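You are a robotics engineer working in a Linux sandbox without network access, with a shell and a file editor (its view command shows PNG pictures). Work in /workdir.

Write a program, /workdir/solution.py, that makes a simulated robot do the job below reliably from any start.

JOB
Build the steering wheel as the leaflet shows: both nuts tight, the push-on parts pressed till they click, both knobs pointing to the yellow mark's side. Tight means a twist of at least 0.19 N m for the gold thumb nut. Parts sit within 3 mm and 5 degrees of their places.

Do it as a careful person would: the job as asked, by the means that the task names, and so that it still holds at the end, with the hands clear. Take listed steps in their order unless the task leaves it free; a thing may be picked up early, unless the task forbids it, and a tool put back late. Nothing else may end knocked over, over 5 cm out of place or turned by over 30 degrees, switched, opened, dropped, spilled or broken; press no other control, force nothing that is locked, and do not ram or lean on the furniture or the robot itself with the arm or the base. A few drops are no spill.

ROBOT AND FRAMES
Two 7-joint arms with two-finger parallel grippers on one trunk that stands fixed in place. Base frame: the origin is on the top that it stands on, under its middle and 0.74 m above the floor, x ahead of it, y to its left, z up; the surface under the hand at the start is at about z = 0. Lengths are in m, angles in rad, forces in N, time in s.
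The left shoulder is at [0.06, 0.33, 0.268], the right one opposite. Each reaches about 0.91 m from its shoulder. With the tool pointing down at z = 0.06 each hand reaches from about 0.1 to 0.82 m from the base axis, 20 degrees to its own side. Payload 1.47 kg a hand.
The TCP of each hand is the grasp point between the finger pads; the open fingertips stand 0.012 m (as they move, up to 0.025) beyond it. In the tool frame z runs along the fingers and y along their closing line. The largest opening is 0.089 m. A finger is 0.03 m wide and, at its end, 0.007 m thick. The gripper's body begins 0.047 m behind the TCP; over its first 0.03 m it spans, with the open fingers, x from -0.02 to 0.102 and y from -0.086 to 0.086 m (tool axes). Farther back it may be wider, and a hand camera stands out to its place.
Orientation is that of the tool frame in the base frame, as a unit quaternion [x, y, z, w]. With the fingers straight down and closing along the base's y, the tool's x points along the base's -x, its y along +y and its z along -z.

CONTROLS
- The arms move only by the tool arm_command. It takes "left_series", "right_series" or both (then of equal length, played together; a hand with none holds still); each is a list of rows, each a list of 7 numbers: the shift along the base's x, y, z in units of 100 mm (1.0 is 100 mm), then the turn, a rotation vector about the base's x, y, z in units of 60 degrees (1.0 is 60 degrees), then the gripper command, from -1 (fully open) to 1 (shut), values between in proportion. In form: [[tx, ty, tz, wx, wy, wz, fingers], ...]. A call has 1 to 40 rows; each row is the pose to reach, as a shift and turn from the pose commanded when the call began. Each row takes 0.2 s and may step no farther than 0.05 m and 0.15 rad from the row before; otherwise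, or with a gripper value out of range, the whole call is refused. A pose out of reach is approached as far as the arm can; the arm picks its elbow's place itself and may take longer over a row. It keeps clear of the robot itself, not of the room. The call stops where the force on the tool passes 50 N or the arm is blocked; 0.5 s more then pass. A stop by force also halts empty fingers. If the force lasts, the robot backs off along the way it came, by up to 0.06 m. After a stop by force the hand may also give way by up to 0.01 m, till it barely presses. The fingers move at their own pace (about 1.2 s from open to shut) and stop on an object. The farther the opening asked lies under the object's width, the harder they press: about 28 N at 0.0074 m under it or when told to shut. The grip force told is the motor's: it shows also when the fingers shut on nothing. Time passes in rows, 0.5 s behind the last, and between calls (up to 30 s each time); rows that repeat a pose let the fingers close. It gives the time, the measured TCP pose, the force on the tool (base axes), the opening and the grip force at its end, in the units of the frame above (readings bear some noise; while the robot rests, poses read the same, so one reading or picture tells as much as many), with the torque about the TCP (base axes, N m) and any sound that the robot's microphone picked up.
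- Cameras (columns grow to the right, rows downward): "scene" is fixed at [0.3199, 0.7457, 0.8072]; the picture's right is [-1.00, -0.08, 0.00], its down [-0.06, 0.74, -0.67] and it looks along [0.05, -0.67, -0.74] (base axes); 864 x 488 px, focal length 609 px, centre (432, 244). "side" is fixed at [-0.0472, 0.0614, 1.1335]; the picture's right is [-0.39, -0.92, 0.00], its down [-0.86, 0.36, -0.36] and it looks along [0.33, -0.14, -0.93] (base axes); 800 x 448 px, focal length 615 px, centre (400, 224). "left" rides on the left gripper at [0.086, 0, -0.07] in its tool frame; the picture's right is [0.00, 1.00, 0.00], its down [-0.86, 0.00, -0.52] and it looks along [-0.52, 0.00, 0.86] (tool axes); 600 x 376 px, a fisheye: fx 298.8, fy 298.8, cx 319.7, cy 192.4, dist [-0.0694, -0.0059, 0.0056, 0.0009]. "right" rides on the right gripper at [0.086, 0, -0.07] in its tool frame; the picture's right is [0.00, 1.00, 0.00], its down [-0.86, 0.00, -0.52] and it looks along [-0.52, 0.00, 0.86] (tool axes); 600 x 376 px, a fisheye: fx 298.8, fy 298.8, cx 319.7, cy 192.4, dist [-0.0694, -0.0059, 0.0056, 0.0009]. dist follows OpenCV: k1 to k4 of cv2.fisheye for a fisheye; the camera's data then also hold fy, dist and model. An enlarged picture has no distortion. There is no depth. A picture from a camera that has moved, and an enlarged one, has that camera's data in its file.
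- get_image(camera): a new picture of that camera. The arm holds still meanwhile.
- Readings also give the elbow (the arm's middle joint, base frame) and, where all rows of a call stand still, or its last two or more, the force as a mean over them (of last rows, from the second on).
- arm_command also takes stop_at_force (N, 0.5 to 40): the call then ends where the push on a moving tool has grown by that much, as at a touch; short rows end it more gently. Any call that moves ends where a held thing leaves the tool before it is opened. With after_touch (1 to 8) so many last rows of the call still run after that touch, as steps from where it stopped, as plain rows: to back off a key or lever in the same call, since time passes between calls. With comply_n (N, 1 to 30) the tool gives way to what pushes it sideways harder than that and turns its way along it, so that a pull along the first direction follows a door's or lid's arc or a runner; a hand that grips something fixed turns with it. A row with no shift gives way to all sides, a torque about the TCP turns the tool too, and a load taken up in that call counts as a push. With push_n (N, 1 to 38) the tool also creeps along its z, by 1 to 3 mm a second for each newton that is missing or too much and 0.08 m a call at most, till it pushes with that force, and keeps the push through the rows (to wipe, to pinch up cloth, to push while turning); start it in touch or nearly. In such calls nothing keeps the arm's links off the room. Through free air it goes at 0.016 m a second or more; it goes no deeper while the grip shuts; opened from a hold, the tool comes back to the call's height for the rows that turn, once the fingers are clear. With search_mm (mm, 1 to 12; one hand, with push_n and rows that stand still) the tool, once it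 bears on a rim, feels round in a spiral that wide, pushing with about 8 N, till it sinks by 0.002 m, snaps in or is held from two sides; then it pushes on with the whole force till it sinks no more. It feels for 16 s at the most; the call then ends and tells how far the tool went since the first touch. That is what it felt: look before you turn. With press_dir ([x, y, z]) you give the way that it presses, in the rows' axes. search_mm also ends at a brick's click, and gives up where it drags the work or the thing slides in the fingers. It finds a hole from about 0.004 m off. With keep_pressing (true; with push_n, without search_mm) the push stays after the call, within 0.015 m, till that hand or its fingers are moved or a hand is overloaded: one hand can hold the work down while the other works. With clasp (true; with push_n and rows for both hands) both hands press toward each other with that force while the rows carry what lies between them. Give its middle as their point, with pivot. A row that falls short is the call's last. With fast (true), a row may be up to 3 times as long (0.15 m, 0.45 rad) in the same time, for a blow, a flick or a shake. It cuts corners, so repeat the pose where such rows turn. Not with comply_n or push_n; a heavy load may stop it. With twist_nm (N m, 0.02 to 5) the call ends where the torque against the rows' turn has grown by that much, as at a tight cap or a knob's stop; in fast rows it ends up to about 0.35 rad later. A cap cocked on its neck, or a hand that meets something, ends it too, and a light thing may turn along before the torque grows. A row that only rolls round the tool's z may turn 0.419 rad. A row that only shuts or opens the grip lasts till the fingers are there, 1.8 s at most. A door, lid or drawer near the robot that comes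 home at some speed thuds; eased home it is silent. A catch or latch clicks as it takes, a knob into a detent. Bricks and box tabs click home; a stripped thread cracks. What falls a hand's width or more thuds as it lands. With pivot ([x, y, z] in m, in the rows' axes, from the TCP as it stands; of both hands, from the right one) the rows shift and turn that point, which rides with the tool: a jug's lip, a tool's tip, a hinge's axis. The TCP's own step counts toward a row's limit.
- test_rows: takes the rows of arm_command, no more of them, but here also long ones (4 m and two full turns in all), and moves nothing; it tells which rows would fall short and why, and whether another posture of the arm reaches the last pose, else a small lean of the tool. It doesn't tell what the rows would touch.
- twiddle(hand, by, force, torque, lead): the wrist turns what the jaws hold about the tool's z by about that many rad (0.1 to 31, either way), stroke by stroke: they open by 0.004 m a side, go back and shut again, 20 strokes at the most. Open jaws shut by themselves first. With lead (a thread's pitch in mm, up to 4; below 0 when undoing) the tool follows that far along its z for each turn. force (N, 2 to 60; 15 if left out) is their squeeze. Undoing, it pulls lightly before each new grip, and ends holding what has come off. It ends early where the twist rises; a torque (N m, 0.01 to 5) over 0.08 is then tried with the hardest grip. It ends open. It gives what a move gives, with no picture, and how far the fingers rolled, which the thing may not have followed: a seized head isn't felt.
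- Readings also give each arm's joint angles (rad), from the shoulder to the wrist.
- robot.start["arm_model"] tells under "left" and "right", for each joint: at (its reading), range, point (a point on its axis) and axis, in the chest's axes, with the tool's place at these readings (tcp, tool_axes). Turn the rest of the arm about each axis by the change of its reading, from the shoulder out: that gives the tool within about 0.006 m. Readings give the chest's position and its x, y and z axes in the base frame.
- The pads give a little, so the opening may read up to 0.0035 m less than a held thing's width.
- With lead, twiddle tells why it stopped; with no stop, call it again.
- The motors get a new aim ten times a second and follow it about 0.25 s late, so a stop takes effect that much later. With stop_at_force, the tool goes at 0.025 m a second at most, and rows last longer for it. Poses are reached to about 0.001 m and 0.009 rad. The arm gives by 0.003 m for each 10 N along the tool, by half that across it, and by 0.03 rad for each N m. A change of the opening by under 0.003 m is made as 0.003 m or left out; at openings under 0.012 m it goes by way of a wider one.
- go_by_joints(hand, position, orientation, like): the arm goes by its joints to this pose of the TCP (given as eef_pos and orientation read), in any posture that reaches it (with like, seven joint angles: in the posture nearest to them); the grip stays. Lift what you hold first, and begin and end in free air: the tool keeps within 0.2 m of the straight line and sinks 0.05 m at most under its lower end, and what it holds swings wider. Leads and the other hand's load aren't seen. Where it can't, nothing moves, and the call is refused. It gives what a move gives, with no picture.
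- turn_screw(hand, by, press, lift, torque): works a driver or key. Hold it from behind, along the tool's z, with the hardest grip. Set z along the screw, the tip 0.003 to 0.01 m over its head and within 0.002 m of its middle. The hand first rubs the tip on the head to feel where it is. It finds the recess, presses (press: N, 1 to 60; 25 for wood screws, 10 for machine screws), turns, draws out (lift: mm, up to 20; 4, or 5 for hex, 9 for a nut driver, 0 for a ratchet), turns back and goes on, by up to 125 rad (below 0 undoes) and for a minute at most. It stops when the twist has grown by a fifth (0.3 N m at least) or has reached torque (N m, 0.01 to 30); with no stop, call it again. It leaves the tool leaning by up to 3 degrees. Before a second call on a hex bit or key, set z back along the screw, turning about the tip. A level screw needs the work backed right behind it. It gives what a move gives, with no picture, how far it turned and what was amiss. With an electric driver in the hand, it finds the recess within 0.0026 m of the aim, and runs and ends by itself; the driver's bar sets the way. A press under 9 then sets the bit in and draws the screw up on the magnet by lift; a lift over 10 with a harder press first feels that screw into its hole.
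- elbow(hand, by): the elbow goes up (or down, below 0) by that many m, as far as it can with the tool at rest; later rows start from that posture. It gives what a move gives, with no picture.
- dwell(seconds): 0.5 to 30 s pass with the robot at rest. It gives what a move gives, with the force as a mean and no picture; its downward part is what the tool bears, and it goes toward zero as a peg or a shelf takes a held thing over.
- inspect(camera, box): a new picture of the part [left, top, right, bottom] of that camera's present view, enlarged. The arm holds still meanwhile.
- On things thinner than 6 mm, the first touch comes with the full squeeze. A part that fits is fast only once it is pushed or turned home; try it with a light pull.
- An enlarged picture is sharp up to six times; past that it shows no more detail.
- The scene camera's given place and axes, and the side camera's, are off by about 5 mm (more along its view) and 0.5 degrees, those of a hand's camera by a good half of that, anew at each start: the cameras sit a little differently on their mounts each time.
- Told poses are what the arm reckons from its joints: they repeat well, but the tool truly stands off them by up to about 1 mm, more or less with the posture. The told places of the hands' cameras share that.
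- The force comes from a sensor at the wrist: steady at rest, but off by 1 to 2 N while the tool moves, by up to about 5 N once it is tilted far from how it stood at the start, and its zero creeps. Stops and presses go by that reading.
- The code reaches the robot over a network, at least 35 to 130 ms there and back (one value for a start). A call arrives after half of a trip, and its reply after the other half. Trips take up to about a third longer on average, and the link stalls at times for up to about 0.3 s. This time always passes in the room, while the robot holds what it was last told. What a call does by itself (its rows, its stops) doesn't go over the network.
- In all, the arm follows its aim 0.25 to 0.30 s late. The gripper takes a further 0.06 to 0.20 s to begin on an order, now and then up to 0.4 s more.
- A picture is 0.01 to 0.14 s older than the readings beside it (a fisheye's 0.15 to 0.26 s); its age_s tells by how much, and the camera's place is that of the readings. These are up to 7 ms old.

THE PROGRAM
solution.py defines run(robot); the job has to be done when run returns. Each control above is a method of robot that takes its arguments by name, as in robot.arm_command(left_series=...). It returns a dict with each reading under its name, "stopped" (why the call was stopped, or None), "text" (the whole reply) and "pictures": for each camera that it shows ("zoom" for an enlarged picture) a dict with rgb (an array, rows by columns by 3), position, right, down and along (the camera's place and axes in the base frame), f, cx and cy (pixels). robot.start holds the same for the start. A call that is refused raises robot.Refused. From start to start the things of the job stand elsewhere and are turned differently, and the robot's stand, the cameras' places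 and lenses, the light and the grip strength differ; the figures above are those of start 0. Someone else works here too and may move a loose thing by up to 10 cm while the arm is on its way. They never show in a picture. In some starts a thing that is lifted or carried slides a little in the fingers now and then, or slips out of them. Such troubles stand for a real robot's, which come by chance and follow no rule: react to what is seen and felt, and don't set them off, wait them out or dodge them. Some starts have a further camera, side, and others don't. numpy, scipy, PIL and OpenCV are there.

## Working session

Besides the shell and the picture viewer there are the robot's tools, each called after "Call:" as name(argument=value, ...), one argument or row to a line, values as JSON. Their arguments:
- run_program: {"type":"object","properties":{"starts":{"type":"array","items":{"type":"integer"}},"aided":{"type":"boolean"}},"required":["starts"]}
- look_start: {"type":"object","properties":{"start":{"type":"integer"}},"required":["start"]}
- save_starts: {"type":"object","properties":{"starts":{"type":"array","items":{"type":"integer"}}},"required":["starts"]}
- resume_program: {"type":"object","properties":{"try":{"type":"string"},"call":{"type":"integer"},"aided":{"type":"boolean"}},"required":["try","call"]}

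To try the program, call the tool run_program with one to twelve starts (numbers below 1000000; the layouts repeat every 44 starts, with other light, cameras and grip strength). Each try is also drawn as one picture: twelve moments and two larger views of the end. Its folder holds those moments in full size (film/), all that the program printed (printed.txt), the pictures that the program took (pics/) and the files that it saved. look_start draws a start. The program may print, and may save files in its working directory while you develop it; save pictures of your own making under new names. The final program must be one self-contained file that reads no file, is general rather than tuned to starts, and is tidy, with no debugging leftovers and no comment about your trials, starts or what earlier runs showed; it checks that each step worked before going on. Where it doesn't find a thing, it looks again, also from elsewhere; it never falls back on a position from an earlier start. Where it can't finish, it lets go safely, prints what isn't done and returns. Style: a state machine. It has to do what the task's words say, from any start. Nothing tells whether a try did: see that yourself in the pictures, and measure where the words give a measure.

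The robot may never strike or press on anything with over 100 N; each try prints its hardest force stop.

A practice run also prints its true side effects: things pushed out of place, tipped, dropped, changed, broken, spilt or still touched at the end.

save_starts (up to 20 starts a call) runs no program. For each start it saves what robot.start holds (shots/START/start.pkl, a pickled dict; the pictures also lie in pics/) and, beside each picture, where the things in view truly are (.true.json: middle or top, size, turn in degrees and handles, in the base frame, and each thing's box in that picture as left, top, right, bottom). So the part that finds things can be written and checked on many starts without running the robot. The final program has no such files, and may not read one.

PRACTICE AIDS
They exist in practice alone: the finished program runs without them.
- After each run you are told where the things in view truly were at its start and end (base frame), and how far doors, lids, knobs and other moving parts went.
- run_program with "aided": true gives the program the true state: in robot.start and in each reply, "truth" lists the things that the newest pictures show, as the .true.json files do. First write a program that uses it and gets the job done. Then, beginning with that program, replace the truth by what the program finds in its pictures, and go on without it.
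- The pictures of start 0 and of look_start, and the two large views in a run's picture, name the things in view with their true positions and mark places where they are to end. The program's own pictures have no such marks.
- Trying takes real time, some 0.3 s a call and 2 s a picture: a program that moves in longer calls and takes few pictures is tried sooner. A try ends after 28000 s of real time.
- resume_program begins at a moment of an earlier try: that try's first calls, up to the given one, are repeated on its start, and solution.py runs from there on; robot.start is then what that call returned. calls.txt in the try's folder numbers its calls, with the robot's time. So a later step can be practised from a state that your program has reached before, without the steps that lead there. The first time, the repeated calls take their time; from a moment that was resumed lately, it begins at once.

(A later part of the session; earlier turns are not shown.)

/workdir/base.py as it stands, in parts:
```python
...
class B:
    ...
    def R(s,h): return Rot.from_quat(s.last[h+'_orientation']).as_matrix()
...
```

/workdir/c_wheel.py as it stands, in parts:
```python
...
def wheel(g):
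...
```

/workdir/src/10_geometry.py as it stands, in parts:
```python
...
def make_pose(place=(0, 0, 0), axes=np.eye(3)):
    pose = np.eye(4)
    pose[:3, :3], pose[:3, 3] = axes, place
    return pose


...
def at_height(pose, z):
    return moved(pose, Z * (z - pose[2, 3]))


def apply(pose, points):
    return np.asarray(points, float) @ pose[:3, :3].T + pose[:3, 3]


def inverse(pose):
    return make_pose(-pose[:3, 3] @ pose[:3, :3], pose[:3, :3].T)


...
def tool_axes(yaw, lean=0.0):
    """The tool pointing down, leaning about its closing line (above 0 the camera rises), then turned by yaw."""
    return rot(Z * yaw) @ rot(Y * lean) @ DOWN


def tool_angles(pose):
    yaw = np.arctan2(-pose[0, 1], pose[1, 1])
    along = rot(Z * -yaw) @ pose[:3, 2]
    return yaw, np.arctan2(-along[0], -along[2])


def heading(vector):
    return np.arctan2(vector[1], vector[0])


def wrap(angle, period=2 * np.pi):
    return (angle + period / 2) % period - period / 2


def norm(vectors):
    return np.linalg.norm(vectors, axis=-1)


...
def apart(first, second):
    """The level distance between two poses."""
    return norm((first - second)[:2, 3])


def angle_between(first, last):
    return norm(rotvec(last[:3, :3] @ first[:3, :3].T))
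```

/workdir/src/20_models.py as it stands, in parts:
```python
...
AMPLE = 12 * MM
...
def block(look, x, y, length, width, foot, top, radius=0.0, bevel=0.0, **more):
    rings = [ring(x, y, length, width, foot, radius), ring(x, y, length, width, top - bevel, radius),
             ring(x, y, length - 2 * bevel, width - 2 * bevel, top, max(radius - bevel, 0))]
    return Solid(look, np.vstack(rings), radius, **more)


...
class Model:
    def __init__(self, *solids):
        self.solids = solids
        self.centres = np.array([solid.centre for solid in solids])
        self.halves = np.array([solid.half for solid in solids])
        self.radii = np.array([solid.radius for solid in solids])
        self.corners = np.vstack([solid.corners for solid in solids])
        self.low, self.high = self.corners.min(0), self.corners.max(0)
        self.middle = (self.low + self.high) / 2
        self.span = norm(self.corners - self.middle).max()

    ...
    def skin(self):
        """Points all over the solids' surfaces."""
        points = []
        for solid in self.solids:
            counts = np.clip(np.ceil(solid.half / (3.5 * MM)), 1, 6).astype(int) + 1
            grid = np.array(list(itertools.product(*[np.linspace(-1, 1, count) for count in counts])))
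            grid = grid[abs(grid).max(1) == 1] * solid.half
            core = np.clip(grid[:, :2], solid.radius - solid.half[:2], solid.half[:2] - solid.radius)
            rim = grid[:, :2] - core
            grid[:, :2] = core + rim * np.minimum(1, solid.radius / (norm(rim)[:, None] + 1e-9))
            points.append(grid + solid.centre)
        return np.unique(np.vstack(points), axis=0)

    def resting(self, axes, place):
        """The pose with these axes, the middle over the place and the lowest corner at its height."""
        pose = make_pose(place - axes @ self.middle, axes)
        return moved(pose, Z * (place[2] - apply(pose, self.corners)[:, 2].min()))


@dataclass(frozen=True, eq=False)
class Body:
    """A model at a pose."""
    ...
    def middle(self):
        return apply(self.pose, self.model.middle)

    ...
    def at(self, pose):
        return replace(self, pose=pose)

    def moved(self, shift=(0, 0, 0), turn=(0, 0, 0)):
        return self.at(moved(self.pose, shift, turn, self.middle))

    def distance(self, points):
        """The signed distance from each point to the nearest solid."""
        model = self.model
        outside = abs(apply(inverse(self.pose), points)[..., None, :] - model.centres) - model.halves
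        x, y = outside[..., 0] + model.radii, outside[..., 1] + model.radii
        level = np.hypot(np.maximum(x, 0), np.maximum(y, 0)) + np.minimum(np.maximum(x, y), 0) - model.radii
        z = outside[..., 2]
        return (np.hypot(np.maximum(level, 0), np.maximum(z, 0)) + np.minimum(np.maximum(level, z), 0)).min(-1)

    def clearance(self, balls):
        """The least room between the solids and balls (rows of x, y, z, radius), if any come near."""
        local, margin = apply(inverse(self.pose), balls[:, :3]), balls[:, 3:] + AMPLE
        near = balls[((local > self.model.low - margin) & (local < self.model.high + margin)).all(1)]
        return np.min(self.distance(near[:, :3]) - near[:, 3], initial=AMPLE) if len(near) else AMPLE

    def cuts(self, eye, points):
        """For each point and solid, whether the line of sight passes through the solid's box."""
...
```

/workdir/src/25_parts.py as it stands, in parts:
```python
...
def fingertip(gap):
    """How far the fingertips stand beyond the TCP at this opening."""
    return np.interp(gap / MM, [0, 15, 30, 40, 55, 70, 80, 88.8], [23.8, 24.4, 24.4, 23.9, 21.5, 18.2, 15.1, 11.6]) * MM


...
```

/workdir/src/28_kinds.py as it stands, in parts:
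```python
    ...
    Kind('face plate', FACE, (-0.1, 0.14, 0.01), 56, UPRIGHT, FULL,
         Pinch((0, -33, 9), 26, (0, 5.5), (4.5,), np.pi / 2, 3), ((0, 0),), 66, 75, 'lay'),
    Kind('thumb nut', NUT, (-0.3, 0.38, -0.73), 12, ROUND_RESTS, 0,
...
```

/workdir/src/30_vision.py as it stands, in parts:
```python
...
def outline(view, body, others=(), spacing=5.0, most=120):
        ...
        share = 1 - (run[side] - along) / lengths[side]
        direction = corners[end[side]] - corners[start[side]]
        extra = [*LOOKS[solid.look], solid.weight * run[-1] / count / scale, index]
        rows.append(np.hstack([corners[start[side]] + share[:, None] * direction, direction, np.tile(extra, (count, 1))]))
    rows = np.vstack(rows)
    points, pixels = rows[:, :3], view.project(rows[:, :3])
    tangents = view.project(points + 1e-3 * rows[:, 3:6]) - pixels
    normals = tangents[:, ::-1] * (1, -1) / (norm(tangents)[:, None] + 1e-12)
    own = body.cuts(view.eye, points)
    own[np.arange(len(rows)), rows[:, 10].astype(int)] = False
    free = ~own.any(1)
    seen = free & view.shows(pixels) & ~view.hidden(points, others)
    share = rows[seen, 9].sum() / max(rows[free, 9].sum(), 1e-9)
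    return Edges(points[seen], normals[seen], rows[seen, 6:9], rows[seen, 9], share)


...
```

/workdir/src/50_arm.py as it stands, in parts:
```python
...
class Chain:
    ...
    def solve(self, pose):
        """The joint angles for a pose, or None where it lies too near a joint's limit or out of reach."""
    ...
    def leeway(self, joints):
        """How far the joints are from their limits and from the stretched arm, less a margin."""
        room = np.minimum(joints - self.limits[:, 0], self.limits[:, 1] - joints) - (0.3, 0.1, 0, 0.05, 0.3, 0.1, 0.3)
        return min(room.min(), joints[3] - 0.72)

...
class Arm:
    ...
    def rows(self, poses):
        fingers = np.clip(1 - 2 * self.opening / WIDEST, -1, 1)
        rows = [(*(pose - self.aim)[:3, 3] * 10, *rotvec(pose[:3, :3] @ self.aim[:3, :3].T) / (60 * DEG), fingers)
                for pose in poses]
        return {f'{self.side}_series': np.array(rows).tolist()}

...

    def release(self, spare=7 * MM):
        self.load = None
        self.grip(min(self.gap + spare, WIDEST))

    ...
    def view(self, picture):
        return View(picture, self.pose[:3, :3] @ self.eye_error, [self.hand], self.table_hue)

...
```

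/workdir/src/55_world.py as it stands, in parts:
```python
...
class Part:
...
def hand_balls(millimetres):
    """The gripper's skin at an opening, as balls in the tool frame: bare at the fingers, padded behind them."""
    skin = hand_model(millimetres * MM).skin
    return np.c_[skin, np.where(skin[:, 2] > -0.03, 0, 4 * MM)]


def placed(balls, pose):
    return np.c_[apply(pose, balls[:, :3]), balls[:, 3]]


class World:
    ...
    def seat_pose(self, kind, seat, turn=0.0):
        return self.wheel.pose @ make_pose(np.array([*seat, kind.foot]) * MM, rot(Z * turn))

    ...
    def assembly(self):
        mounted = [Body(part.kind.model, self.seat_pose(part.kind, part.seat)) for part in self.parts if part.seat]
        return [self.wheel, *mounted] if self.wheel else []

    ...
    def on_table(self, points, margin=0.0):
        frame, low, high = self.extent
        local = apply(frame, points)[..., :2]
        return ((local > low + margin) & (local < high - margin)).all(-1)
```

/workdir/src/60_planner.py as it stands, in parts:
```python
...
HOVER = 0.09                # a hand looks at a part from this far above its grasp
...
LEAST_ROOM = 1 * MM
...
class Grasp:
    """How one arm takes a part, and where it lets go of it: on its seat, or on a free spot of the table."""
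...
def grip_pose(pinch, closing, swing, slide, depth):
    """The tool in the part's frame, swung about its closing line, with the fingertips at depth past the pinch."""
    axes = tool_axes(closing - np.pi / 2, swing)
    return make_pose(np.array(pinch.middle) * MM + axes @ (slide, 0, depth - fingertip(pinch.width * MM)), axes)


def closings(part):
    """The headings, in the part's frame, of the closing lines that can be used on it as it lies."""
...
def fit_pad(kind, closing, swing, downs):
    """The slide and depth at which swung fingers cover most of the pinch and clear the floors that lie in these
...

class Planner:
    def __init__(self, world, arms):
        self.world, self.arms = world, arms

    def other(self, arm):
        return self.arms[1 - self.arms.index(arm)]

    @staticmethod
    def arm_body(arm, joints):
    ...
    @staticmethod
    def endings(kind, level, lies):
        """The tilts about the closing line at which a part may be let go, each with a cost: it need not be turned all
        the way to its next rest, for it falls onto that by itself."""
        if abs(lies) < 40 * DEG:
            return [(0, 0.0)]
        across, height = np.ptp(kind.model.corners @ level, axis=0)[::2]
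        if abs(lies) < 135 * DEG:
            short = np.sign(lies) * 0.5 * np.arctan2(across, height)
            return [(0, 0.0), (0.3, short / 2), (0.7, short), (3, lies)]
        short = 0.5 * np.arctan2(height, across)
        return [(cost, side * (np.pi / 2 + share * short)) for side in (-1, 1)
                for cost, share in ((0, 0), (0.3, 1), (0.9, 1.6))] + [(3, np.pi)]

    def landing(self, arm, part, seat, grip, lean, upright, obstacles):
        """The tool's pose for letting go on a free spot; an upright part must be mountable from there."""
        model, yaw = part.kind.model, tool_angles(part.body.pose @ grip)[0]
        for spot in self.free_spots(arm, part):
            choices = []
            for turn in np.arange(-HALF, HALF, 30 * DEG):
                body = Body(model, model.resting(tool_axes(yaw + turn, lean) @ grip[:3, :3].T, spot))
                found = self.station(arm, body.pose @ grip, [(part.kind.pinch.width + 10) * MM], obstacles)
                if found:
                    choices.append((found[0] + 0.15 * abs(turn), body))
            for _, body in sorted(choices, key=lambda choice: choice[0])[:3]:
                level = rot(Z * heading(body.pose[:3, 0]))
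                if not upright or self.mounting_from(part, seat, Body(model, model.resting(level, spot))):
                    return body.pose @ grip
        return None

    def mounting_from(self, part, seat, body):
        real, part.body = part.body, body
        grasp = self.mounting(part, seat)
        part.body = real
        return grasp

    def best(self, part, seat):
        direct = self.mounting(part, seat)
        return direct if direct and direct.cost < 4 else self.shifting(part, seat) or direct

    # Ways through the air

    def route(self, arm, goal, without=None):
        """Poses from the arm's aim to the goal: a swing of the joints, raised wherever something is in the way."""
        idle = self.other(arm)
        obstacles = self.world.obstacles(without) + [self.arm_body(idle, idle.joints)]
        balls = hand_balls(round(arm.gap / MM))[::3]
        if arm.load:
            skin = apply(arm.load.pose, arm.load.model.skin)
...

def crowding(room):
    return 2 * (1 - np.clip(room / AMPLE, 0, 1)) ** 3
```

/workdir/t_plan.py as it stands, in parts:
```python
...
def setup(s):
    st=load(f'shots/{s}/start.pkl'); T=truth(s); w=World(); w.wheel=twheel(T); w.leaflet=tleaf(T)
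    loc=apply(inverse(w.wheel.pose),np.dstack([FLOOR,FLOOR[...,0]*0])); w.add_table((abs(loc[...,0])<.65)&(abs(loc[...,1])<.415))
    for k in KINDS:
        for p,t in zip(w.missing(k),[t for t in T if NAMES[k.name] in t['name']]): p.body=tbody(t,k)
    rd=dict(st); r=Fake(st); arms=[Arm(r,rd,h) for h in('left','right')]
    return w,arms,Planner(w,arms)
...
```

```bash
cd /workdir && python3 - <<'E'
p='src/20_models.py'; s=open(p).read()
s=s.replace('''        self.centres = np.array([solid.centre for solid in solids])
        self.halves = np.array([solid.half for solid in solids])
        self.radii = np.array([solid.radius for solid in solids])
''','''        self.bulk = [solid for solid in solids if not solid.facing]
        self.centres = np.array([solid.centre for solid in self.bulk])
        self.halves = np.array([solid.half for solid in self.bulk])
        self.radii = np.array([solid.radius for solid in self.bulk])
''').replace('''        for solid in self.solids:
            counts''','''        for solid in self.bulk:
            counts''')
s=s.replace('''        self.solids = solids
        self.bulk = [solid for solid in solids if not solid.facing]
''','''        self.bulk = [solid for solid in solids if not solid.facing]
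        self.solids = self.bulk + [solid for solid in solids if solid.facing]
''')
s=s.replace('''        local, margin = apply(inverse(self.pose), balls[:, :3]), balls[:, 3:] + AMPLE
        near = balls[((local > self.model.low - margin) & (local < self.model.high + margin)).all(1)]
        return np.min(self.distance(near[:, :3]) - near[:, 3], initial=AMPLE) if len(near) else AMPLE
''','''        model, margin = self.model, balls[:, 3].max() + AMPLE
        local = (self.pose[:3, :3].T @ (balls[:, :3] - self.pose[:3, 3]).T)
        low, high = model.centres - model.halves - margin, model.centres + model.halves + margin
        chosen = ((low < local.max(1)) & (high > local.min(1))).all(1)
        if not chosen.any():
            return AMPLE
        near = ((local > low[chosen].min(0)[:, None]) & (local < high[chosen].max(0)[:, None])).all(0)
        return np.min(self.distance(balls[near, :3], chosen) - balls[near, 3], initial=AMPLE)
''')
s=s.replace('''    def distance(self, points):
        """The signed distance from each point to the nearest solid."""
        model = self.model
        outside = abs(apply(inverse(self.pose), points)[..., None, :] - model.centres) - model.halves
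        x, y = outside[..., 0] + model.radii, outside[..., 1] + model.radii
        level = np.hypot(np.maximum(x, 0), np.maximum(y, 0)) + np.minimum(np.maximum(x, y), 0) - model.radii
        z = outside[..., 2]
        return (np.hypot(np.maximum(level, 0), np.maximum(z, 0)) + np.minimum(np.maximum(level, z), 0)).min(-1)
''','''    def distance(self, points, chosen=slice(None)):
        """The signed distance from each point to the nearest of the chosen solids."""
        centres, halves, radii = self.model.centres[chosen], self.model.halves[chosen], self.model.radii[chosen]
        local = (points - self.pose[:3, 3]) @ self.pose[:3, :3]
        x, y, z = (abs(local[..., axis, None] - centres[:, axis]) - halves[:, axis] for axis in range(3))
        return corner_distance(corner_distance(x + radii, y + radii) - radii, z).min(-1)
''')
s=s.replace('''@dataclass(frozen=True, eq=False)
class Body''','''def corner_distance(u, v):
    """The signed distance from the quarter plane where both are below 0."""
    return np.sqrt(np.maximum(u, 0) ** 2 + np.maximum(v, 0) ** 2) + np.minimum(np.maximum(u, v), 0)


@dataclass(frozen=True, eq=False)
class Body''')
open(p,'w').write(s)
p='src/30_vision.py'; s=open(p).read()
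s=s.replace('''    own = body.cuts(view.eye, points)
    own[np.arange(len(rows)), rows[:, 10].astype(int)] = False
    free = ~own.any(1)
''','''    free = ~(body.cuts(view.eye, points) & (rows[:, 10:] != np.arange(len(body.model.bulk)))).any(1)
''')
open(p,'w').write(s)

p='src/60_planner.py'; s=open(p).read()
a=s.index("class Planner:"); b=s.index("    # Ways through the air")
s=s[:a]+'''def endings(kind, level, lies):
    """The tilts about the closing line at which a part that lies at this tilt may be let go, each with a cost.
    It need not be turned all the way to its next rest, for it falls onto that by itself."""
    if abs(lies) < 40 * DEG:
        return [(0, 0.0)]
    across, height = np.ptp(kind.model.corners @ level, axis=0)[::2]
    if abs(lies) < 135 * DEG:
        short = np.sign(lies) * 0.5 * np.arctan2(across, height)
        return [(0, 0.0), (0.3, short / 2), (0.7, short), (3, np.sign(lies) * np.pi / 2)]
    short = 0.5 * np.arctan2(height, across)
    return [(cost, side * (np.pi / 2 + share * short)) for side in (-1, 1)
            for cost, share in ((0, 0), (0.3, 1), (0.9, 1.6))] + [(3, np.pi)]


def leaning_grips(part):
    """The ways to take a part and lay it down again: the cost, the grip, the tool's last lean and the part's last tilt."""
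    kind, down, options = part.kind, -part.body.pose[2, :3], []
    for closing in closings(part):
        level = tool_axes(closing - np.pi / 2)
        if abs(down @ level[:, 1]) > 0.6:
            continue
        lies = np.arctan2(down @ level[:, 0], down @ level[:, 2])
        for extra, ends in endings(kind, level, lies):
            floors, turn = [down, tool_axes(closing - np.pi / 2, ends)[:, 2]], wrap(lies - ends)
            for lean in (np.arange(-35, 61, 5) if abs(turn) > 40 * DEG else np.arange(-30, 61, 15)) * DEG:
                if -36 * DEG < lean + turn < 61 * DEG:
                    slide, depth, bite = fit_pad(kind, closing, lies + lean, floors)
                    cost = extra + 300 * max(7 * MM - bite, 0) + 0.5 * max(abs(lean), abs(lean + turn))
                    if bite > 2.5 * MM:
                        options.append((cost, grip_pose(kind.pinch, closing, lies + lean, slide, depth), lean + turn, ends))
    return sorted(options, key=lambda option: option[0])


def crowding(room):
    return 2 * (1 - np.clip(room / AMPLE, 0, 1)) ** 3


@dataclass
class Station:
    """A pose that a hand can come straight down to: its cost, the opening to come with and the joints above it."""
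    cost: float
    opening: float
    joints: np.ndarray


class Planner:
    def __init__(self, world, arms):
        self.world, self.arms = world, arms

    def other(self, arm):
        return self.arms[1 - self.arms.index(arm)]

    @staticmethod
    def arm_body(arm, joints):
        balls = arm.chain.balls(joints, whole=True) / MM
        return Body(Model(*[block(None, x, y, 2 * r, 2 * r, z - r, z + r, r) for x, y, z, r in balls]), np.eye(4))

    def parking(self, arm):
        """Where an idle arm waits: drawn in, and swung outward as far as the room allows."""
        for swing in np.sign(arm.chain.shoulder[1]) * np.array([60, 45, 30, 15, 0]) * DEG:
            pose = at_height(make_pose(arm.chain.shoulder + rot(Z * swing) @ X * 0.25, tool_axes(swing + HALF)), 0.3)
            if self.world.walls and self.world.walls.distance(pose[:3, 3]) > 0.14:
                break
        return pose

    def surroundings(self, part):
        """For each arm, all that it must keep clear of while it handles the part."""
        parked = {arm: self.arm_body(arm, arm.chain.solve(self.parking(arm))) for arm in self.arms}
        return {arm: self.world.obstacles(part) + [parked[self.other(arm)]] for arm in self.arms}

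    # Single poses

    @staticmethod
    def station(arm, pose, openings, obstacles):
        low = arm.chain.solve(pose)
        if low is None:
            return None
        near, rated = [body for body in obstacles if body.distance(pose[:3, 3]) < 0.25], []
        for opening in openings:
            balls = placed(hand_balls(round(opening / MM)), pose)
            room = min(AMPLE, (balls[:, 2] - balls[:, 3])[balls[:, 3] > 0].min())
            for height, body in itertools.product((0, 0.03, 0.06, HOVER), near):
                if room >= LEAST_ROOM and (not height or body.model.span > 0.1):
                    room = min(room, body.clearance(balls[::3 if height else 1] + (0, 0, height, 0)))
            if room >= LEAST_ROOM:
                rated.append((crowding(room) + 40 * (openings[0] - opening), opening))
            if room > 6 * MM:
                break
        high = arm.chain.solve(moved(pose, Z * HOVER)) if rated else None
        if high is None or abs(high - low).max() > 1:
            return None
        limb = np.vstack([arm.chain.balls(low), arm.chain.balls(high)])
        room = min(body.clearance(limb) for body in obstacles if body.model.span > 0.1)
        strain = max(0, 0.4 - min(arm.chain.leeway(low), arm.chain.leeway(high)))
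        return Station(min(rated)[0] + crowding(room) + 2 * strain, min(rated)[1], high) if room >= LEAST_ROOM else None

    def pickup(self, arm, part, grip, obstacles):
        pose = part.body.pose @ grip
        found = self.station(arm, pose, (part.kind.pinch.width + np.array([16, 10, 6])) * MM, obstacles)
        if found:
            found.cost += 1.5 * sum(apart(pose, tried) < 0.03 and angle_between(pose, tried) < 25 * DEG
                                    for tried in part.failed)
        return found

    # Whole moves

    def mounting(self, part, seat, obstacles, arms):
        """The best way to take the part as it lies and set it on its seat with the tool upright, or None."""
        kind, pinch, best = part.kind, part.kind.pinch, None
        if part.body.tilt > 40 * DEG:
            return None
        slides = [0, -8 * MM, 8 * MM] if kind.fastening == 'press' else [0]
        styles = [(100 * abs(slide) + 0.5 * rank, slide, tip, arm)
                  for slide in slides for rank, tip in enumerate(pinch.tips) for arm in arms]
        styles = [(extra + sum(norm(point[:2] - arm.chain.shoulder[:2]) for point in (part.body.middle, self.world.wheel.middle)),
                   slide, tip, arm) for extra, slide, tip, arm in styles]
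        for extra, slide, tip, arm in sorted(styles, key=lambda style: style[0]):
            if best and best.cost < extra + 0.6:
                break
            arrivals = {}
            for closing in closings(part):
                grip = grip_pose(pinch, closing, 0, slide, (pinch.middle[2] - tip) * MM)
                start = self.pickup(arm, part, grip, obstacles[arm])
                turns = np.arange(0, FULL, kind.period) if kind.period else np.arange(0, FULL, 30 * DEG) - closing
                for turn in turns if start else ():
                    key, goal = round((closing + turn) / DEG) % 360, self.world.seat_pose(kind, seat, turn) @ grip
                    if key not in arrivals:
                        arrivals[key] = self.station(arm, goal, [(pinch.width + 7) * MM], obstacles[arm])
                    end = arrivals[key]
                    cost = end and extra + start.cost + end.cost + 0.1 * abs(end.joints - start.joints).max()
                    if end and (not best or cost < best.cost):
                        best = Grasp(arm, grip, start.opening, goal, turn, cost)
        return best

    def shifting(self, part, seat, obstacles):
        """A way to lay the part down elsewhere, or nearer to upright, so that it can be taken better; or None."""
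        starts = []
        for (cost, grip, lean, tilt), arm in itertools.product(leaning_grips(part), self.arms):
            if len(starts) > 5 and cost > min(start[0] for start in starts):
                break
            start = self.pickup(arm, part, grip, obstacles[arm])
            if start:
                cost += start.cost + norm(part.body.middle[:2] - arm.chain.shoulder[:2])
                starts.append((cost, arm, grip, start.opening, lean, abs(tilt) < 40 * DEG))
        for cost, arm, grip, opening, lean, upright in sorted(starts, key=lambda start: start[0])[:12]:
            for body in self.landings(arm, part, grip, lean, obstacles[arm]):
                fallen = part.kind.model.resting(rot(Z * heading(body.pose[:3, 0])), body.middle * (1, 1, 0))
                if not upright or self.mounting(Part(part.kind, body.at(fallen)), seat, obstacles, [arm]):
                    return Grasp(arm, grip, opening, body.pose @ grip, None, cost)
        return None

    def landings(self, arm, part, grip, lean, obstacles):
        """The part as it would stand on free spots of the table, held at this lean; the handiest first."""
        model, yaw = part.kind.model, tool_angles(part.body.pose @ grip)[0]
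        points = np.pad(FLOOR[::10, ::10].reshape(-1, 2), ((0, 0), (0, 1)))
        reach = norm(points[:, :2] - arm.chain.shoulder[:2])
        points = points[(reach > 0.27) & (reach < 0.56) & self.world.on_table(points, 0.07 + model.span)]
        room = np.min([body.distance(points + Z * 0.01) for body in obstacles], 0) - model.span
        costs = np.where(room > 0.02, norm(points - part.body.middle) + 6 * np.maximum(0.08 - room, 0), np.inf)
        for _ in range(6):
            if costs.min(initial=np.inf) == np.inf:
                return
            spot, choices = points[costs.argmin()], []
            costs[norm(points - spot) < 0.06] = np.inf
            for turn in np.arange(-HALF, HALF, 30 * DEG):
                body = Body(model, model.resting(tool_axes(yaw + turn, lean) @ grip[:3, :3].T, spot))
                found = self.station(arm, body.pose @ grip, [(part.kind.pinch.width + 12) * MM], obstacles)
                if found:
                    choices.append((found.cost + 0.15 * abs(turn), body))
            yield from (body for _, body in sorted(choices, key=lambda choice: choice[0])[:3])

    def best(self, part, seat):
        obstacles = self.surroundings(part)
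        direct = self.mounting(part, seat, obstacles, self.arms)
        return direct if direct and direct.cost < 5 else self.shifting(part, seat, obstacles) or direct

'''+s[b:]
s=s[:s.rindex("def crowding(room):")]
open(p,'w').write(s)
E
python3 -m cProfile -s tottime t_plan.py 0 | head -45
```

```text
0 10s 
   mount circuit board l c1.2 op8 d0.35 lean -0>-0 0.0s 
   shift light bar [ 0.48 -0.04  0.01] r c3.7 op8 d0.51 lean -0>0 0.3s 
   shift light bar [ 0.2  -0.    0.01] l c3.4 op8 d0.36 lean -0>0 0.2s 
   shift light bar [ 0.2  -0.    0.01] l c3.4 op8 d0.36 lean 0>0 0.5s 
   mount display r c1.1 op8 d0.57 lean -0>-0 0.1s 
   NONE face plate [ 0.4  -0.34  0.01] 3.0s 
   mount thumb nut l c1.0 op8 d0.34 lean -0>-0 0.2s 
   mount thumb nut l c1.6 op8 d0.69 lean -0>-0 0.2s 
   shift orange knob [ 0.21 -0.48  0.01] r c0.5 op8 d0.22 lean -30>-30 1.0s 
   mount orange knob r c1.8 op8 d0.27 lean -0>-0 0.2s 
   mount purple knob r c1.4 op8 d0.51 lean -0>-0 0.4s 
   shift red cap [ 0.16 -0.38  0.01] l c1.2 op8 d0.71 lean 45>45 2.8s 
   mount red cap l c1.6 op8 d0.54 lean -0>-0 0.3s 
   mount yellow cap r c1.3 op8 d0.35 lean -0>-0 0.2s 
   mount green cap r c1.6 op8 d0.29 lean -0>-0 0.2s 
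   mount blue cap l c1.5 op8 d0.48 lean -0>-0 0.4s 
   mount hand grip l c2.0 op5 d0.52 lean -0>-0 0.1s 
   mount hand grip r c1.5 op8 d0.53 lean -0>-0 0.0s
         6255647 function calls (6240906 primitive calls) in 11.518 seconds

   Ordered by: internal time

   ncalls  tottime  percall  cumtime  percall filename:lineno(function)
   186886    1.473    0.000    1.473    0.000 {Rodrigues}
    22056    1.451    0.000    3.036    0.000 sol:706(frames)
     3230    0.674    0.000    6.188    0.002 sol:716(solve)
    18076    0.657    0.000    1.363    0.000 sol:202(clearance)
    46929    0.563    0.000    0.778    0.000 _index_tricks_impl.py:344(__getitem__)
    55340    0.499    0.000    0.499    0.000 sol:170(corner_distance)
   195356    0.430    0.000    0.430    0.000 {method 'reduce' of 'numpy.ufunc' objects}
     2450    0.331    0.000    9.527    0.004 sol:1071(station)
    27670    0.299    0.000    1.201    0.000 sol:195(distance)
    17936    0.275    0.000    0.980    0.000 numeric.py:1556(cross)
      720    0.261    0.000    0.261    0.000 {method 'read' of '_io.BufferedReader' objects}
   112057    0.258    0.000    0.405    0.000 numeric.py:1420(normalize_axis_tuple)
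   110680    0.257    0.000    0.313    0.000 sol:199(<genexpr>)
    64/61    0.254    0.004    0.277    0.005 {built-in method _imp.create_dynamic}
   409592    0.236    0.000    0.236    0.000 {built-in method numpy.array}
     3019    0.188    0.000    0.189    0.000 sol:49(apply)
    56028    0.182    0.000    0.669    0.000 numeric.py:1482(moveaxis)
    17936    0.163    0.000    0.398    0.000 _linalg.py:382(solve)
    67197    0.146    0.000    0.200    0.000 _twodim_base_impl.py:176(eye)
   166332    0.125    0.000    1.397    0.000 sol:25(rot)
    24797    0.123    0.000    0.200    0.000 _linalg.py:2623(norm)
```

```bash
cd /workdir && sed -i 's/\[(pinch.width + 7) \* MM\]/[(pinch.width + 5) * MM]/' src/60_planner.py && sed -i 's/def release(self, spare=7 \* MM)/def release(self, spare=6 * MM)/' src/50_arm.py && sed -i 's/(0, 5.5), (4.5,), np.pi/(0, 5.5), (4.5, 7.5), np.pi/' src/28_kinds.py && python3 - <<'E'
from t_plan import *
w,arms,pl=setup(0); p=w.parts[1]; w.parts[0].seat=(0,0); w.parts[0].body=None
p.body=p.body.moved((-0.2,0.1,0))
for c,g,l,e in leaning_grips(p)[:30]: print(round(c,2),round(tool_angles(p.body.pose@g)[1]/DEG),round(l/DEG),round(e/DEG),apply(g,Z*fingertip(.056))*1e3)
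ob=pl.surroundings(p); q=Part(p.kind,Body(BAR,make_pose((0.25,0.1,0))))
print(pl.mounting(q,(0,44),ob,arms))
E
```

```text
0.84 60 -30 0 [-0.    9.32 10.14]
1.13 60 -23 -7 [-0.    9.32  6.14]
1.2 50 -33 -7 [-0.    7.84 10.01]
1.24 55 -35 0 [-0.   10.11 10.49]
1.25 55 -28 -7 [-0.    8.62  8.37]
1.51 45 -31 -14 [-0.    6.97  8.48]
1.57 -15 61 14 [ 0.    0.33 14.23]
1.57 -35 41 14 [0.   5.79 9.17]
1.6 -25 58 7 [ 0.    2.97 13.59]
1.61 50 -26 -14 [-0.    7.84  6.89]
1.66 60 -16 -14 [-0.    9.48  2.42]
1.68 -35 48 7 [ 0.    5.86 11.66]
1.7 55 -21 -14 [-0.    8.62  4.88]
1.72 -20 56 14 [ 0.    1.89 12.81]
1.73 -30 53 7 [ 0.    4.59 12.65]
1.73 40 -36 -14 [-0.    6.8   7.87]
1.75 -30 60 0 [ 0.    4.34 14.82]
1.76 -30 46 14 [ 0.    4.72 10.41]
1.83 -25 51 14 [ 0.    3.47 11.62]
3.0 0 0 -90 [ 0.  -3.5 10. ]
3.0 0 0 90 [-0.  -3.5 10. ]
3.32 -15 -15 -90 [-0.    0.33 14.05]
3.32 15 15 -90 [-0.    0.33  5.95]
3.32 -15 -15 90 [0.   0.33 5.95]
3.32 15 15 90 [ 0.    0.33 14.05]
3.68 -30 -30 -90 [-0.   3.9 19.3]
3.68 30 30 -90 [-0.   3.9  0.7]
3.68 -30 -30 90 [0.  3.9 0.7]
3.68 30 30 90 [ 0.   3.9 19.3]
3.72 45 45 -90 [-0.    6.97  2.82]
Grasp(arm=<sol.Arm object at 0x7f4ef812ead0>, grip=array([[-0.  ,  1.  ,  0.  ,  0.  ],
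       [ 1.  ,  0.  ,  0.  , -0.01],
       [ 0.  ,  0.  , -1.  ,  0.03],
       [ 0.  ,  0.  ,  0.  ,  1.  ]]), opening=np.float64(0.07200000000000001), goal=array([[ 1.  ,  0.  ,  0.  ,  0.41],
       [ 0.  , -1.  ,  0.  , -0.07],
       [ 0.  ,  0.  , -1.  ,  0.09],
       [ 0.  ,  0.  ,  0.  ,  1.  ]]), turn=np.float64(0.0), cost=np.float64(4.812312981432398))
```

```bash
cd /workdir && python3 - <<'E'
from t_plan import *
w,arms,pl=setup(0); p=w.parts[1]; w.parts[0].seat=(0,0); w.parts[0].body=None
k=p.kind
for tip in k.pinch.tips:
  for sl in(0,-8,8):
    g=grip_pose(k.pinch,0,0,sl*MM,(10-tip)*MM); P=w.seat_pose(k,(0,44))@g; b=placed(hand_balls(61),P)
    print(tip,sl,[round(o.clearance(b)*1e3,1) for o in w.assembly()+[w.leaflet]],[pl.station(a,P,[.061],w.obstacles()) and pl.station(a,P,[.061],w.obstacles()).cost for a in arms])
p.body=Body(BAR,BAR.resting(rot(Z*1.5)@rot(X*np.pi/2),np.array([.2,0,0]))); ob=pl.surroundings(p)
for c,g,l,e in leaning_grips(p)[:19]: print(round(c,2),round(tool_angles(p.body.pose@g)[1]/DEG),round(l/DEG),[(lambda s:s and round(s.cost,1))(pl.pickup(a,p,g,ob[a])) for a in arms])
E
```

```text
7 0 [np.float64(0.1), np.float64(8.4), 12.0] [None, None]
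7 -8 [np.float64(2.2), np.float64(8.4), 12.0] [np.float64(1.0893425925925784), np.float64(1.0893425925925784)]
7 8 [np.float64(-1.0), np.float64(8.4), 12.0] [None, None]
10 0 [np.float64(0.1), np.float64(11.4), 12.0] [None, None]
10 -8 [np.float64(2.2), np.float64(11.4), 12.0] [np.float64(1.0893425925925784), np.float64(1.0893425925925784)]
10 8 [np.float64(-1.0), np.float64(11.4), 12.0] [None, None]
13.5 0 [np.float64(0.9), np.float64(12.0), 12.0] [None, None]
13.5 -8 [np.float64(2.4), np.float64(12.0), 12.0] [np.float64(1.0313863723609453), np.float64(1.0313863723609453)]
13.5 8 [np.float64(0.9), np.float64(12.0), 12.0] [None, None]
0.84 60 -30 [None, None]
1.13 60 -23 [None, None]
1.2 50 -33 [None, None]
1.24 55 -35 [None, None]
1.25 55 -28 [None, None]
1.51 45 -31 [None, None]
1.57 -15 61 [None, None]
1.57 -35 41 [None, None]
1.6 -25 58 [None, None]
1.61 50 -26 [None, None]
1.66 60 -16 [None, None]
1.68 -35 48 [None, None]
1.7 55 -21 [None, None]
1.72 -20 56 [None, None]
1.73 -30 53 [None, None]
1.73 40 -36 [None, None]
1.75 -30 60 [None, None]
1.76 -30 46 [None, None]
1.83 -25 51 [None, None]
```

```bash
cd /workdir && python3 - <<'E'
from t_plan import *
w,arms,pl=setup(0); a=arms[1]
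for d in(0.2,0.3,0.4,0.5,0.6):
  for lean in(-30,45,60):
    o=''
    for rel in range(0,360,15):
        P=make_pose((0.06+d,-0.33,0.025),tool_axes(rel*DEG,lean*DEG)); q=a.chain.solve(P); q2=a.chain.solve(moved(P,Z*.09))
        o+='.' if q is None else ('o' if q2 is None or abs(q-q2).max()>1 else '#')
    print(d,lean,o)
import re
bad=0
for l in open('runs/021_start0/log.txt'):
    m=re.match(r'reach (\S+) (\S+) (\S+) (\S+) m (\S+) (.*)',l)
    if m:
        az,d,rel,lean=map(float,m.groups()[:4]); P=np.array([0.06+d*np.cos(az*DEG),-0.33+d*np.sin(az*DEG),0.002+0.015*abs(np.sin(lean*DEG))]); R=tool_axes((az+rel+(25 if rel==0 else 0))*DEG,lean*DEG)
        st=pl.station(a,make_pose(P-R[:,2]*.0243,R),[.03],[w.stand]); ok='every row' in m.group(6)
        if bool(st)!=ok: print(az,d,rel,lean,'mine',st and round(st.cost,2),'robot',m.group(6)[:110], a.chain.solve(make_pose(P-R[:,2]*.0243,R)))
E
```

```text
0.2 -30 .....###############....
0.2 45 ........................
0.2 60 ........................
0.3 -30 .oo###################oo
0.3 45 .......##........#......
0.3 60 ........................
0.4 -30 ..#####################.
0.4 45 ....######..#..######...
0.4 60 .....##...........##....
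0.5 -30 .o#####################o
0.5 45 ...########o#o########..
0.5 60 ...#######..#...######..
0.6 -30 .#########.....#########
0.6 45 ....o################...
0.6 60 .....######.#.######....
-80.0 0.094 180.0 -30.0 mine 0.69 robot right hand would fall short: row 1 (row 1: the arm would meet the robot's body; short by 0.098 m and 0.209 rad [-1.39 -0.34  0.    3.06  0.    0.95  0.  ]
-80.0 0.094 0.0 60.0 mine None robot every row is in reach None
-80.0 0.11 180.0 -20.0 mine None robot every row is in reach None
-80.0 0.11 0.0 45.0 mine None robot every row is in reach None
-80.0 0.11 0.0 60.0 mine None robot every row is in reach None
-80.0 0.13 180.0 -10.0 mine None robot every row is in reach None
-80.0 0.13 180.0 -20.0 mine None robot every row is in reach [-1.39 -0.43  0.    3.1   0.    0.83  0.  ]
-80.0 0.13 0.0 30.0 mine None robot every row is in reach None
-80.0 0.13 0.0 45.0 mine None robot every row is in reach None
-80.0 0.13 0.0 60.0 mine None robot every row is in reach None
-80.0 0.16 180.0 -10.0 mine None robot every row is in reach None
-80.0 0.16 0.0 30.0 mine None robot every row is in reach None
-80.0 0.16 0.0 45.0 mine None robot every row is in reach None
-80.0 0.16 0.0 60.0 mine None robot every row is in reach None
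-80.0 0.19 180.0 0.0 mine None robot every row is in reach None
-80.0 0.19 0.0 15.0 mine None robot every row is in reach None
-80.0 0.19 0.0 30.0 mine None robot every row is in reach None
-80.0 0.19 0.0 45.0 mine None robot every row is in reach None
-80.0 0.19 0.0 60.0 mine None robot every row is in reach None
-80.0 0.19 90.0 0.0 mine None robot every row is in reach None
-80.0 0.22 180.0 0.0 mine None robot every row is in reach None
-80.0 0.22 0.0 0.0 mine None robot every row is in reach None
-80.0 0.22 0.0 15.0 mine None robot every row is in reach None
-80.0 0.22 0.0 30.0 mine None robot every row is in reach None
-80.0 0.22 0.0 45.0 mine None robot every row is in reach None
-80.0 0.22 0.0 60.0 mine None robot every row is in reach None
-80.0 0.22 90.0 0.0 mine None robot every row is in reach None
0.0 0.094 180.0 -20.0 mine None robot every row is in reach None
0.0 0.094 0.0 45.0 mine None robot every row is in reach None
0.0 0.094 0.0 60.0 mine None robot every row is in reach None
0.0 0.11 180.0 -20.0 mine None robot every row is in reach None
0.0 0.11 0.0 45.0 mine None robot every row is in reach None
0.0 0.11 0.0 60.0 mine None robot every row is in reach None
0.0 0.13 180.0 -10.0 mine None robot every row is in reach None
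0.0 0.13 180.0 -20.0 mine None robot every row is in reach [ 0.   -0.43  0.    3.09 -0.    0.83  0.  ]
0.0 0.13 0.0 30.0 mine None robot every row is in reach None
0.0 0.13 0.0 45.0 mine None robot every row is in reach None
0.0 0.13 0.0 60.0 mine None robot every row is in reach None
0.0 0.16 180.0 -10.0 mine None robot every row is in reach None
0.0 0.16 0.0 15.0 mine None robot every row is in reach None
0.0 0.16 0.0 30.0 mine None robot every row is in reach None
0.0 0.16 0.0 45.0 mine None robot every row is in reach None
0.0 0.16 0.0 60.0 mine None robot every row is in reach None
0.0 0.19 180.0 0.0 mine None robot every row is in reach None
0.0 0.19 0.0 15.0 mine None robot every row is in reach None
0.0 0.19 0.0 30.0 mine None robot every row is in reach None
0.0 0.19 0.0 45.0 mine None robot every row is in reach None
0.0 0.19 0.0 60.0 mine None robot every row is in reach None
0.0 0.19 90.0 0.0 mine None robot every row is in reach None
0.0 0.22 180.0 0.0 mine None robot every row is in reach None
0.0 0.22 0.0 0.0 mine None robot every row is in reach None
0.0 0.22 0.0 15.0 mine None robot every row is in reach None
0.0 0.22 0.0 30.0 mine None robot every row is in reach None
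0.0 0.22 0.0 45.0 mine None robot every row is in reach None
0.0 0.22 0.0 60.0 mine None robot every row is in reach None
0.0 0.22 90.0 0.0 mine None robot every row is in reach None
60.0 0.094 180.0 -20.0 mine None robot every row is in reach None
60.0 0.094 0.0 45.0 mine None robot every row is in reach None
60.0 0.094 0.0 60.0 mine None robot every row is in reach None
60.0 0.11 180.0 -20.0 mine None robot every row is in reach None
60.0 0.11 0.0 45.0 mine None robot every row is in reach None
60.0 0.11 0.0 60.0 mine None robot every row is in reach None
60.0 0.13 180.0 -10.0 mine None robot every row is in reach None
60.0 0.13 180.0 -20.0 mine None robot every row is in reach [ 1.05 -0.43  0.    3.09 -0.    0.83 -0.  ]
60.0 0.13 0.0 30.0 mine None robot every row is in reach None
60.0 0.13 0.0 45.0 mine None robot every row is in reach None
60.0 0.13 0.0 60.0 mine None robot every row is in reach None
60.0 0.16 180.0 -10.0 mine None robot every row is in reach None
60.0 0.16 0.0 15.0 mine None robot every row is in reach None
60.0 0.16 0.0 30.0 mine None robot every row is in reach None
60.0 0.16 0.0 45.0 mine None robot every row is in reach None
60.0 0.16 0.0 60.0 mine None robot every row is in reach None
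60.0 0.19 180.0 0.0 mine None robot every row is in reach None
60.0 0.19 0.0 15.0 mine None robot every row is in reach None
60.0 0.19 0.0 30.0 mine None robot every row is in reach None
60.0 0.19 0.0 45.0 mine None robot every row is in reach None
60.0 0.19 0.0 60.0 mine None robot every row is in reach None
60.0 0.19 90.0 0.0 mine None robot every row is in reach None
60.0 0.22 180.0 0.0 mine None robot every row is in reach None
60.0 0.22 0.0 0.0 mine None robot every row is in reach None
60.0 0.22 0.0 15.0 mine None robot every row is in reach None
60.0 0.22 0.0 30.0 mine None robot every row is in reach None
60.0 0.22 0.0 45.0 mine None robot every row is in reach None
60.0 0.22 0.0 60.0 mine None robot every row is in reach None
60.0 0.22 90.0 0.0 mine None robot every row is in reach None
```

```bash
cd /workdir && python3 - <<'E'
from t_plan import *
w,arms,pl=setup(0); a=arms[1]
a.chain.leeway=lambda j:1
for d,lean in((0.3,45),(0.3,60),(0.45,60),(0.15,45)):
    for rel in range(0,181,20):
        P=make_pose((0.06+d,-0.33,0.025),tool_axes(rel*DEG,lean*DEG)); print(d,lean,rel,a.chain.solve(P),a.chain.solve(moved(P,Z*.09)))
for d in(.17,.18,.19,.2,.21,.22,.25):
    print(d,[a.chain.solve(make_pose((0.06+d,-0.33,z),tool_axes(np.pi))) for z in(.03,.12)])
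E
```

```text
0.3 45 0 [-0.    0.46  0.    2.14  0.    1.33  3.14] [-0.    0.27  0.    2.11  0.    1.55  3.14]
0.3 45 20 [ 0.12  0.45  0.    2.17 -0.17  1.3   3.02] [ 0.13  0.25  0.    2.14 -0.16  1.53  2.99]
0.3 45 40 [ 0.23  0.4   0.    2.25 -0.34  1.24  2.91] [ 0.25  0.19  0.    2.23 -0.31  1.46  2.85]
0.3 45 60 [ 0.33  0.33  0.    2.37 -0.53  1.15  2.83] [ 0.35  0.1   0.    2.36 -0.48  1.37  2.71]
0.3 45 80 [ 0.41  0.25  0.    2.52 -0.76  1.03  2.77] [ 0.44 -0.02  0.    2.52 -0.66  1.25  2.59]
0.3 45 100 [ 0.44  0.15  0.    2.67 -1.04  0.91  2.75] [ 0.49 -0.18  0.    2.7  -0.85  1.1   2.47]
0.3 45 120 [ 0.41  0.05  0.    2.82 -1.41  0.79  2.75] [ 0.46 -0.37  0.    2.89 -1.08  0.93  2.33]
0.3 45 140 [ 0.31 -0.04  0.    2.94 -1.88  0.68  2.8 ] [ 0.29 -0.58  0.    3.06 -1.36  0.65  2.13]
0.3 45 160 [ 0.15 -0.1   0.    2.99 -2.48  0.58  2.92] [-0.07 -0.65  0.    3.1  -1.93  0.21  2.13]
0.3 45 180 [ 0.    0.69  0.    3.13  0.   -1.46  0.  ] [ 0.01 -0.41  0.    3.36  0.01 -0.6  -0.  ]
0.3 60 0 [-0.    0.69  0.    1.89  0.    1.61  3.14] [-0.    0.49  0.    1.9   0.    1.8   3.14]
0.3 60 20 [ 0.15  0.67  0.    1.92 -0.18  1.59  3.03] [ 0.15  0.47  0.    1.93 -0.18  1.77  3.  ]
0.3 60 40 [ 0.28  0.62  0.    2.03 -0.36  1.51  2.95] [ 0.29  0.41  0.    2.04 -0.35  1.69  2.88]
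0.3 60 60 [ 0.41  0.54  0.    2.18 -0.55  1.4   2.89] [ 0.43  0.31  0.    2.2  -0.53  1.58  2.79]
0.3 60 80 [ 0.52  0.44  0.    2.36 -0.77  1.27  2.87] [ 0.54  0.18  0.    2.4  -0.72  1.45  2.72]
0.3 60 100 [ 0.6   0.34  0.    2.56 -1.04  1.16  2.9 ] [ 0.63  0.02  0.    2.62 -0.93  1.31  2.68]
0.3 60 120 [ 0.63  0.24  0.    2.75 -1.38  1.07  2.97] [ 0.66 -0.18  0.    2.85 -1.2   1.17  2.63]
0.3 60 140 [ 0.59  0.14  0.    2.93 -1.81  1.03  3.06] [ 0.57 -0.43  0.    3.07 -1.56  0.97  2.55]
0.3 60 160 [ 0.42  0.07  0.    3.08 -2.37  1.05 -3.14] [ 0.2  -0.68  0.    3.21 -2.18  0.58  2.56]
0.3 60 180 [ 0.    1.15  0.    2.96  0.   -2.02  0.  ] [ 0.    0.55  0.    3.25  0.   -1.71  0.  ]
0.45 60 0 [0.   1.2  0.   0.91 0.   2.08 3.14] [0.   1.05 0.   0.92 0.   2.21 3.14]
0.45 60 20 [ 0.12  1.14  0.    1.02 -0.22  2.    2.93] [ 0.13  0.99  0.    1.04 -0.23  2.13  2.9 ]
0.45 60 40 [ 0.23  1.02  0.    1.28 -0.41  1.82  2.78] [ 0.24  0.85  0.    1.3  -0.43  1.96  2.73]
0.45 60 60 [ 0.32  0.87  0.    1.56 -0.61  1.61  2.69] [ 0.33  0.69  0.    1.59 -0.61  1.74  2.61]
0.45 60 80 [ 0.39  0.72  0.    1.85 -0.84  1.4   2.66] [ 0.4   0.52  0.    1.89 -0.81  1.51  2.54]
0.45 60 100 [ 0.42  0.58  0.    2.12 -1.12  1.2   2.68] [ 0.43  0.35  0.    2.17 -1.06  1.29  2.51]
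0.45 60 120 [ 0.4   0.46  0.    2.34 -1.5   1.04  2.75] [ 0.4   0.19  0.    2.42 -1.38  1.07  2.52]
0.45 60 140 [ 0.31  0.37  0.    2.52 -1.97  0.93  2.86] [ 0.29  0.05  0.    2.6  -1.81  0.84  2.58]
0.45 60 160 [ 0.18  0.3   0.    2.63 -2.53  0.87  3.  ] [ 0.13 -0.03  0.    2.67 -2.4   0.63  2.76]
0.45 60 180 [ 0.    0.82  0.    2.69  0.   -1.41 -0.  ] [ 0.    0.38  0.    2.87  0.   -1.15 -0.  ]
0.15 45 0 [-0.    0.12  0.    2.69  0.    1.11  3.14] [-0.   -0.18  0.    2.66  0.    1.45  3.14]
0.15 45 20 [ 0.17  0.11  0.    2.71 -0.14  1.1   3.08] [ 0.18 -0.2   0.    2.68 -0.12  1.44  3.04]
0.15 45 40 [ 0.34  0.08  0.    2.76 -0.28  1.08  3.02] [ 0.37 -0.25  0.    2.73 -0.23  1.42  2.94]
0.15 45 60 [ 0.51  0.02  0.    2.84 -0.43  1.04  2.97] [ 0.55 -0.34  0.    2.81 -0.35  1.4   2.84]
0.15 45 80 [ 0.67 -0.06  0.    2.94 -0.6   0.99  2.93] [ 0.73 -0.47  0.    2.92 -0.46  1.38  2.73]
0.15 45 100 [ 0.81 -0.16  0.    3.06 -0.78  0.94  2.9 ] [ 0.93 -0.68  0.    3.06 -0.55  1.4   2.6 ]
0.15 45 120 [ 0.94 -0.33  0.    3.21 -0.95  0.91  2.84] [ 1.16 -1.04  0.    3.22 -0.61  1.51  2.42]
0.15 45 140 [ 1.12 -0.78  0.    3.44 -0.96  0.99  2.57] [ 1.63 -1.87  0.    3.42 -0.64  2.1   2.13]
0.15 45 160 None [ 3.1  -2.84  0.    3.44 -0.94  3.41  2.44]
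0.15 45 180 None [ 3.14 -2.75  0.    3.35 -0.    3.32  3.14]
0.17 [array([ 0.  , -0.74,  0.  ,  3.3 , -0.  ,  0.59,  0.  ]), array([ 0.  , -1.18,  0.  ,  3.15, -0.  ,  1.18,  0.  ])]
0.18 [array([ 0.  , -0.65,  0.  ,  3.26, -0.  ,  0.53,  0.  ]), array([ 0.  , -1.1 ,  0.  ,  3.13, -0.  ,  1.12,  0.  ])]
0.19 [array([ 0.  , -0.57,  0.  ,  3.23, -0.  ,  0.49,  0.  ]), array([ 0.  , -1.02,  0.  ,  3.1 , -0.  ,  1.06,  0.  ])]
0.2 [array([ 0.  , -0.51,  0.  ,  3.19, -0.  ,  0.46,  0.  ]), array([ 0.  , -0.95,  0.  ,  3.07, -0.  ,  1.02,  0.  ])]
0.21 [array([ 0.  , -0.45,  0.  ,  3.16, -0.  ,  0.44,  0.  ]), array([ 0.  , -0.88,  0.  ,  3.05, -0.  ,  0.97,  0.  ])]
0.22 [array([ 0.  , -0.4 ,  0.  ,  3.12, -0.  ,  0.42,  0.  ]), array([ 0.  , -0.82,  0.  ,  3.02, -0.  ,  0.94,  0.  ])]
0.25 [array([ 0.  , -0.27,  0.  ,  3.02, -0.  ,  0.39,  0.  ]), array([ 0.  , -0.65,  0.  ,  2.93, -0.  ,  0.85,  0.  ])]
```

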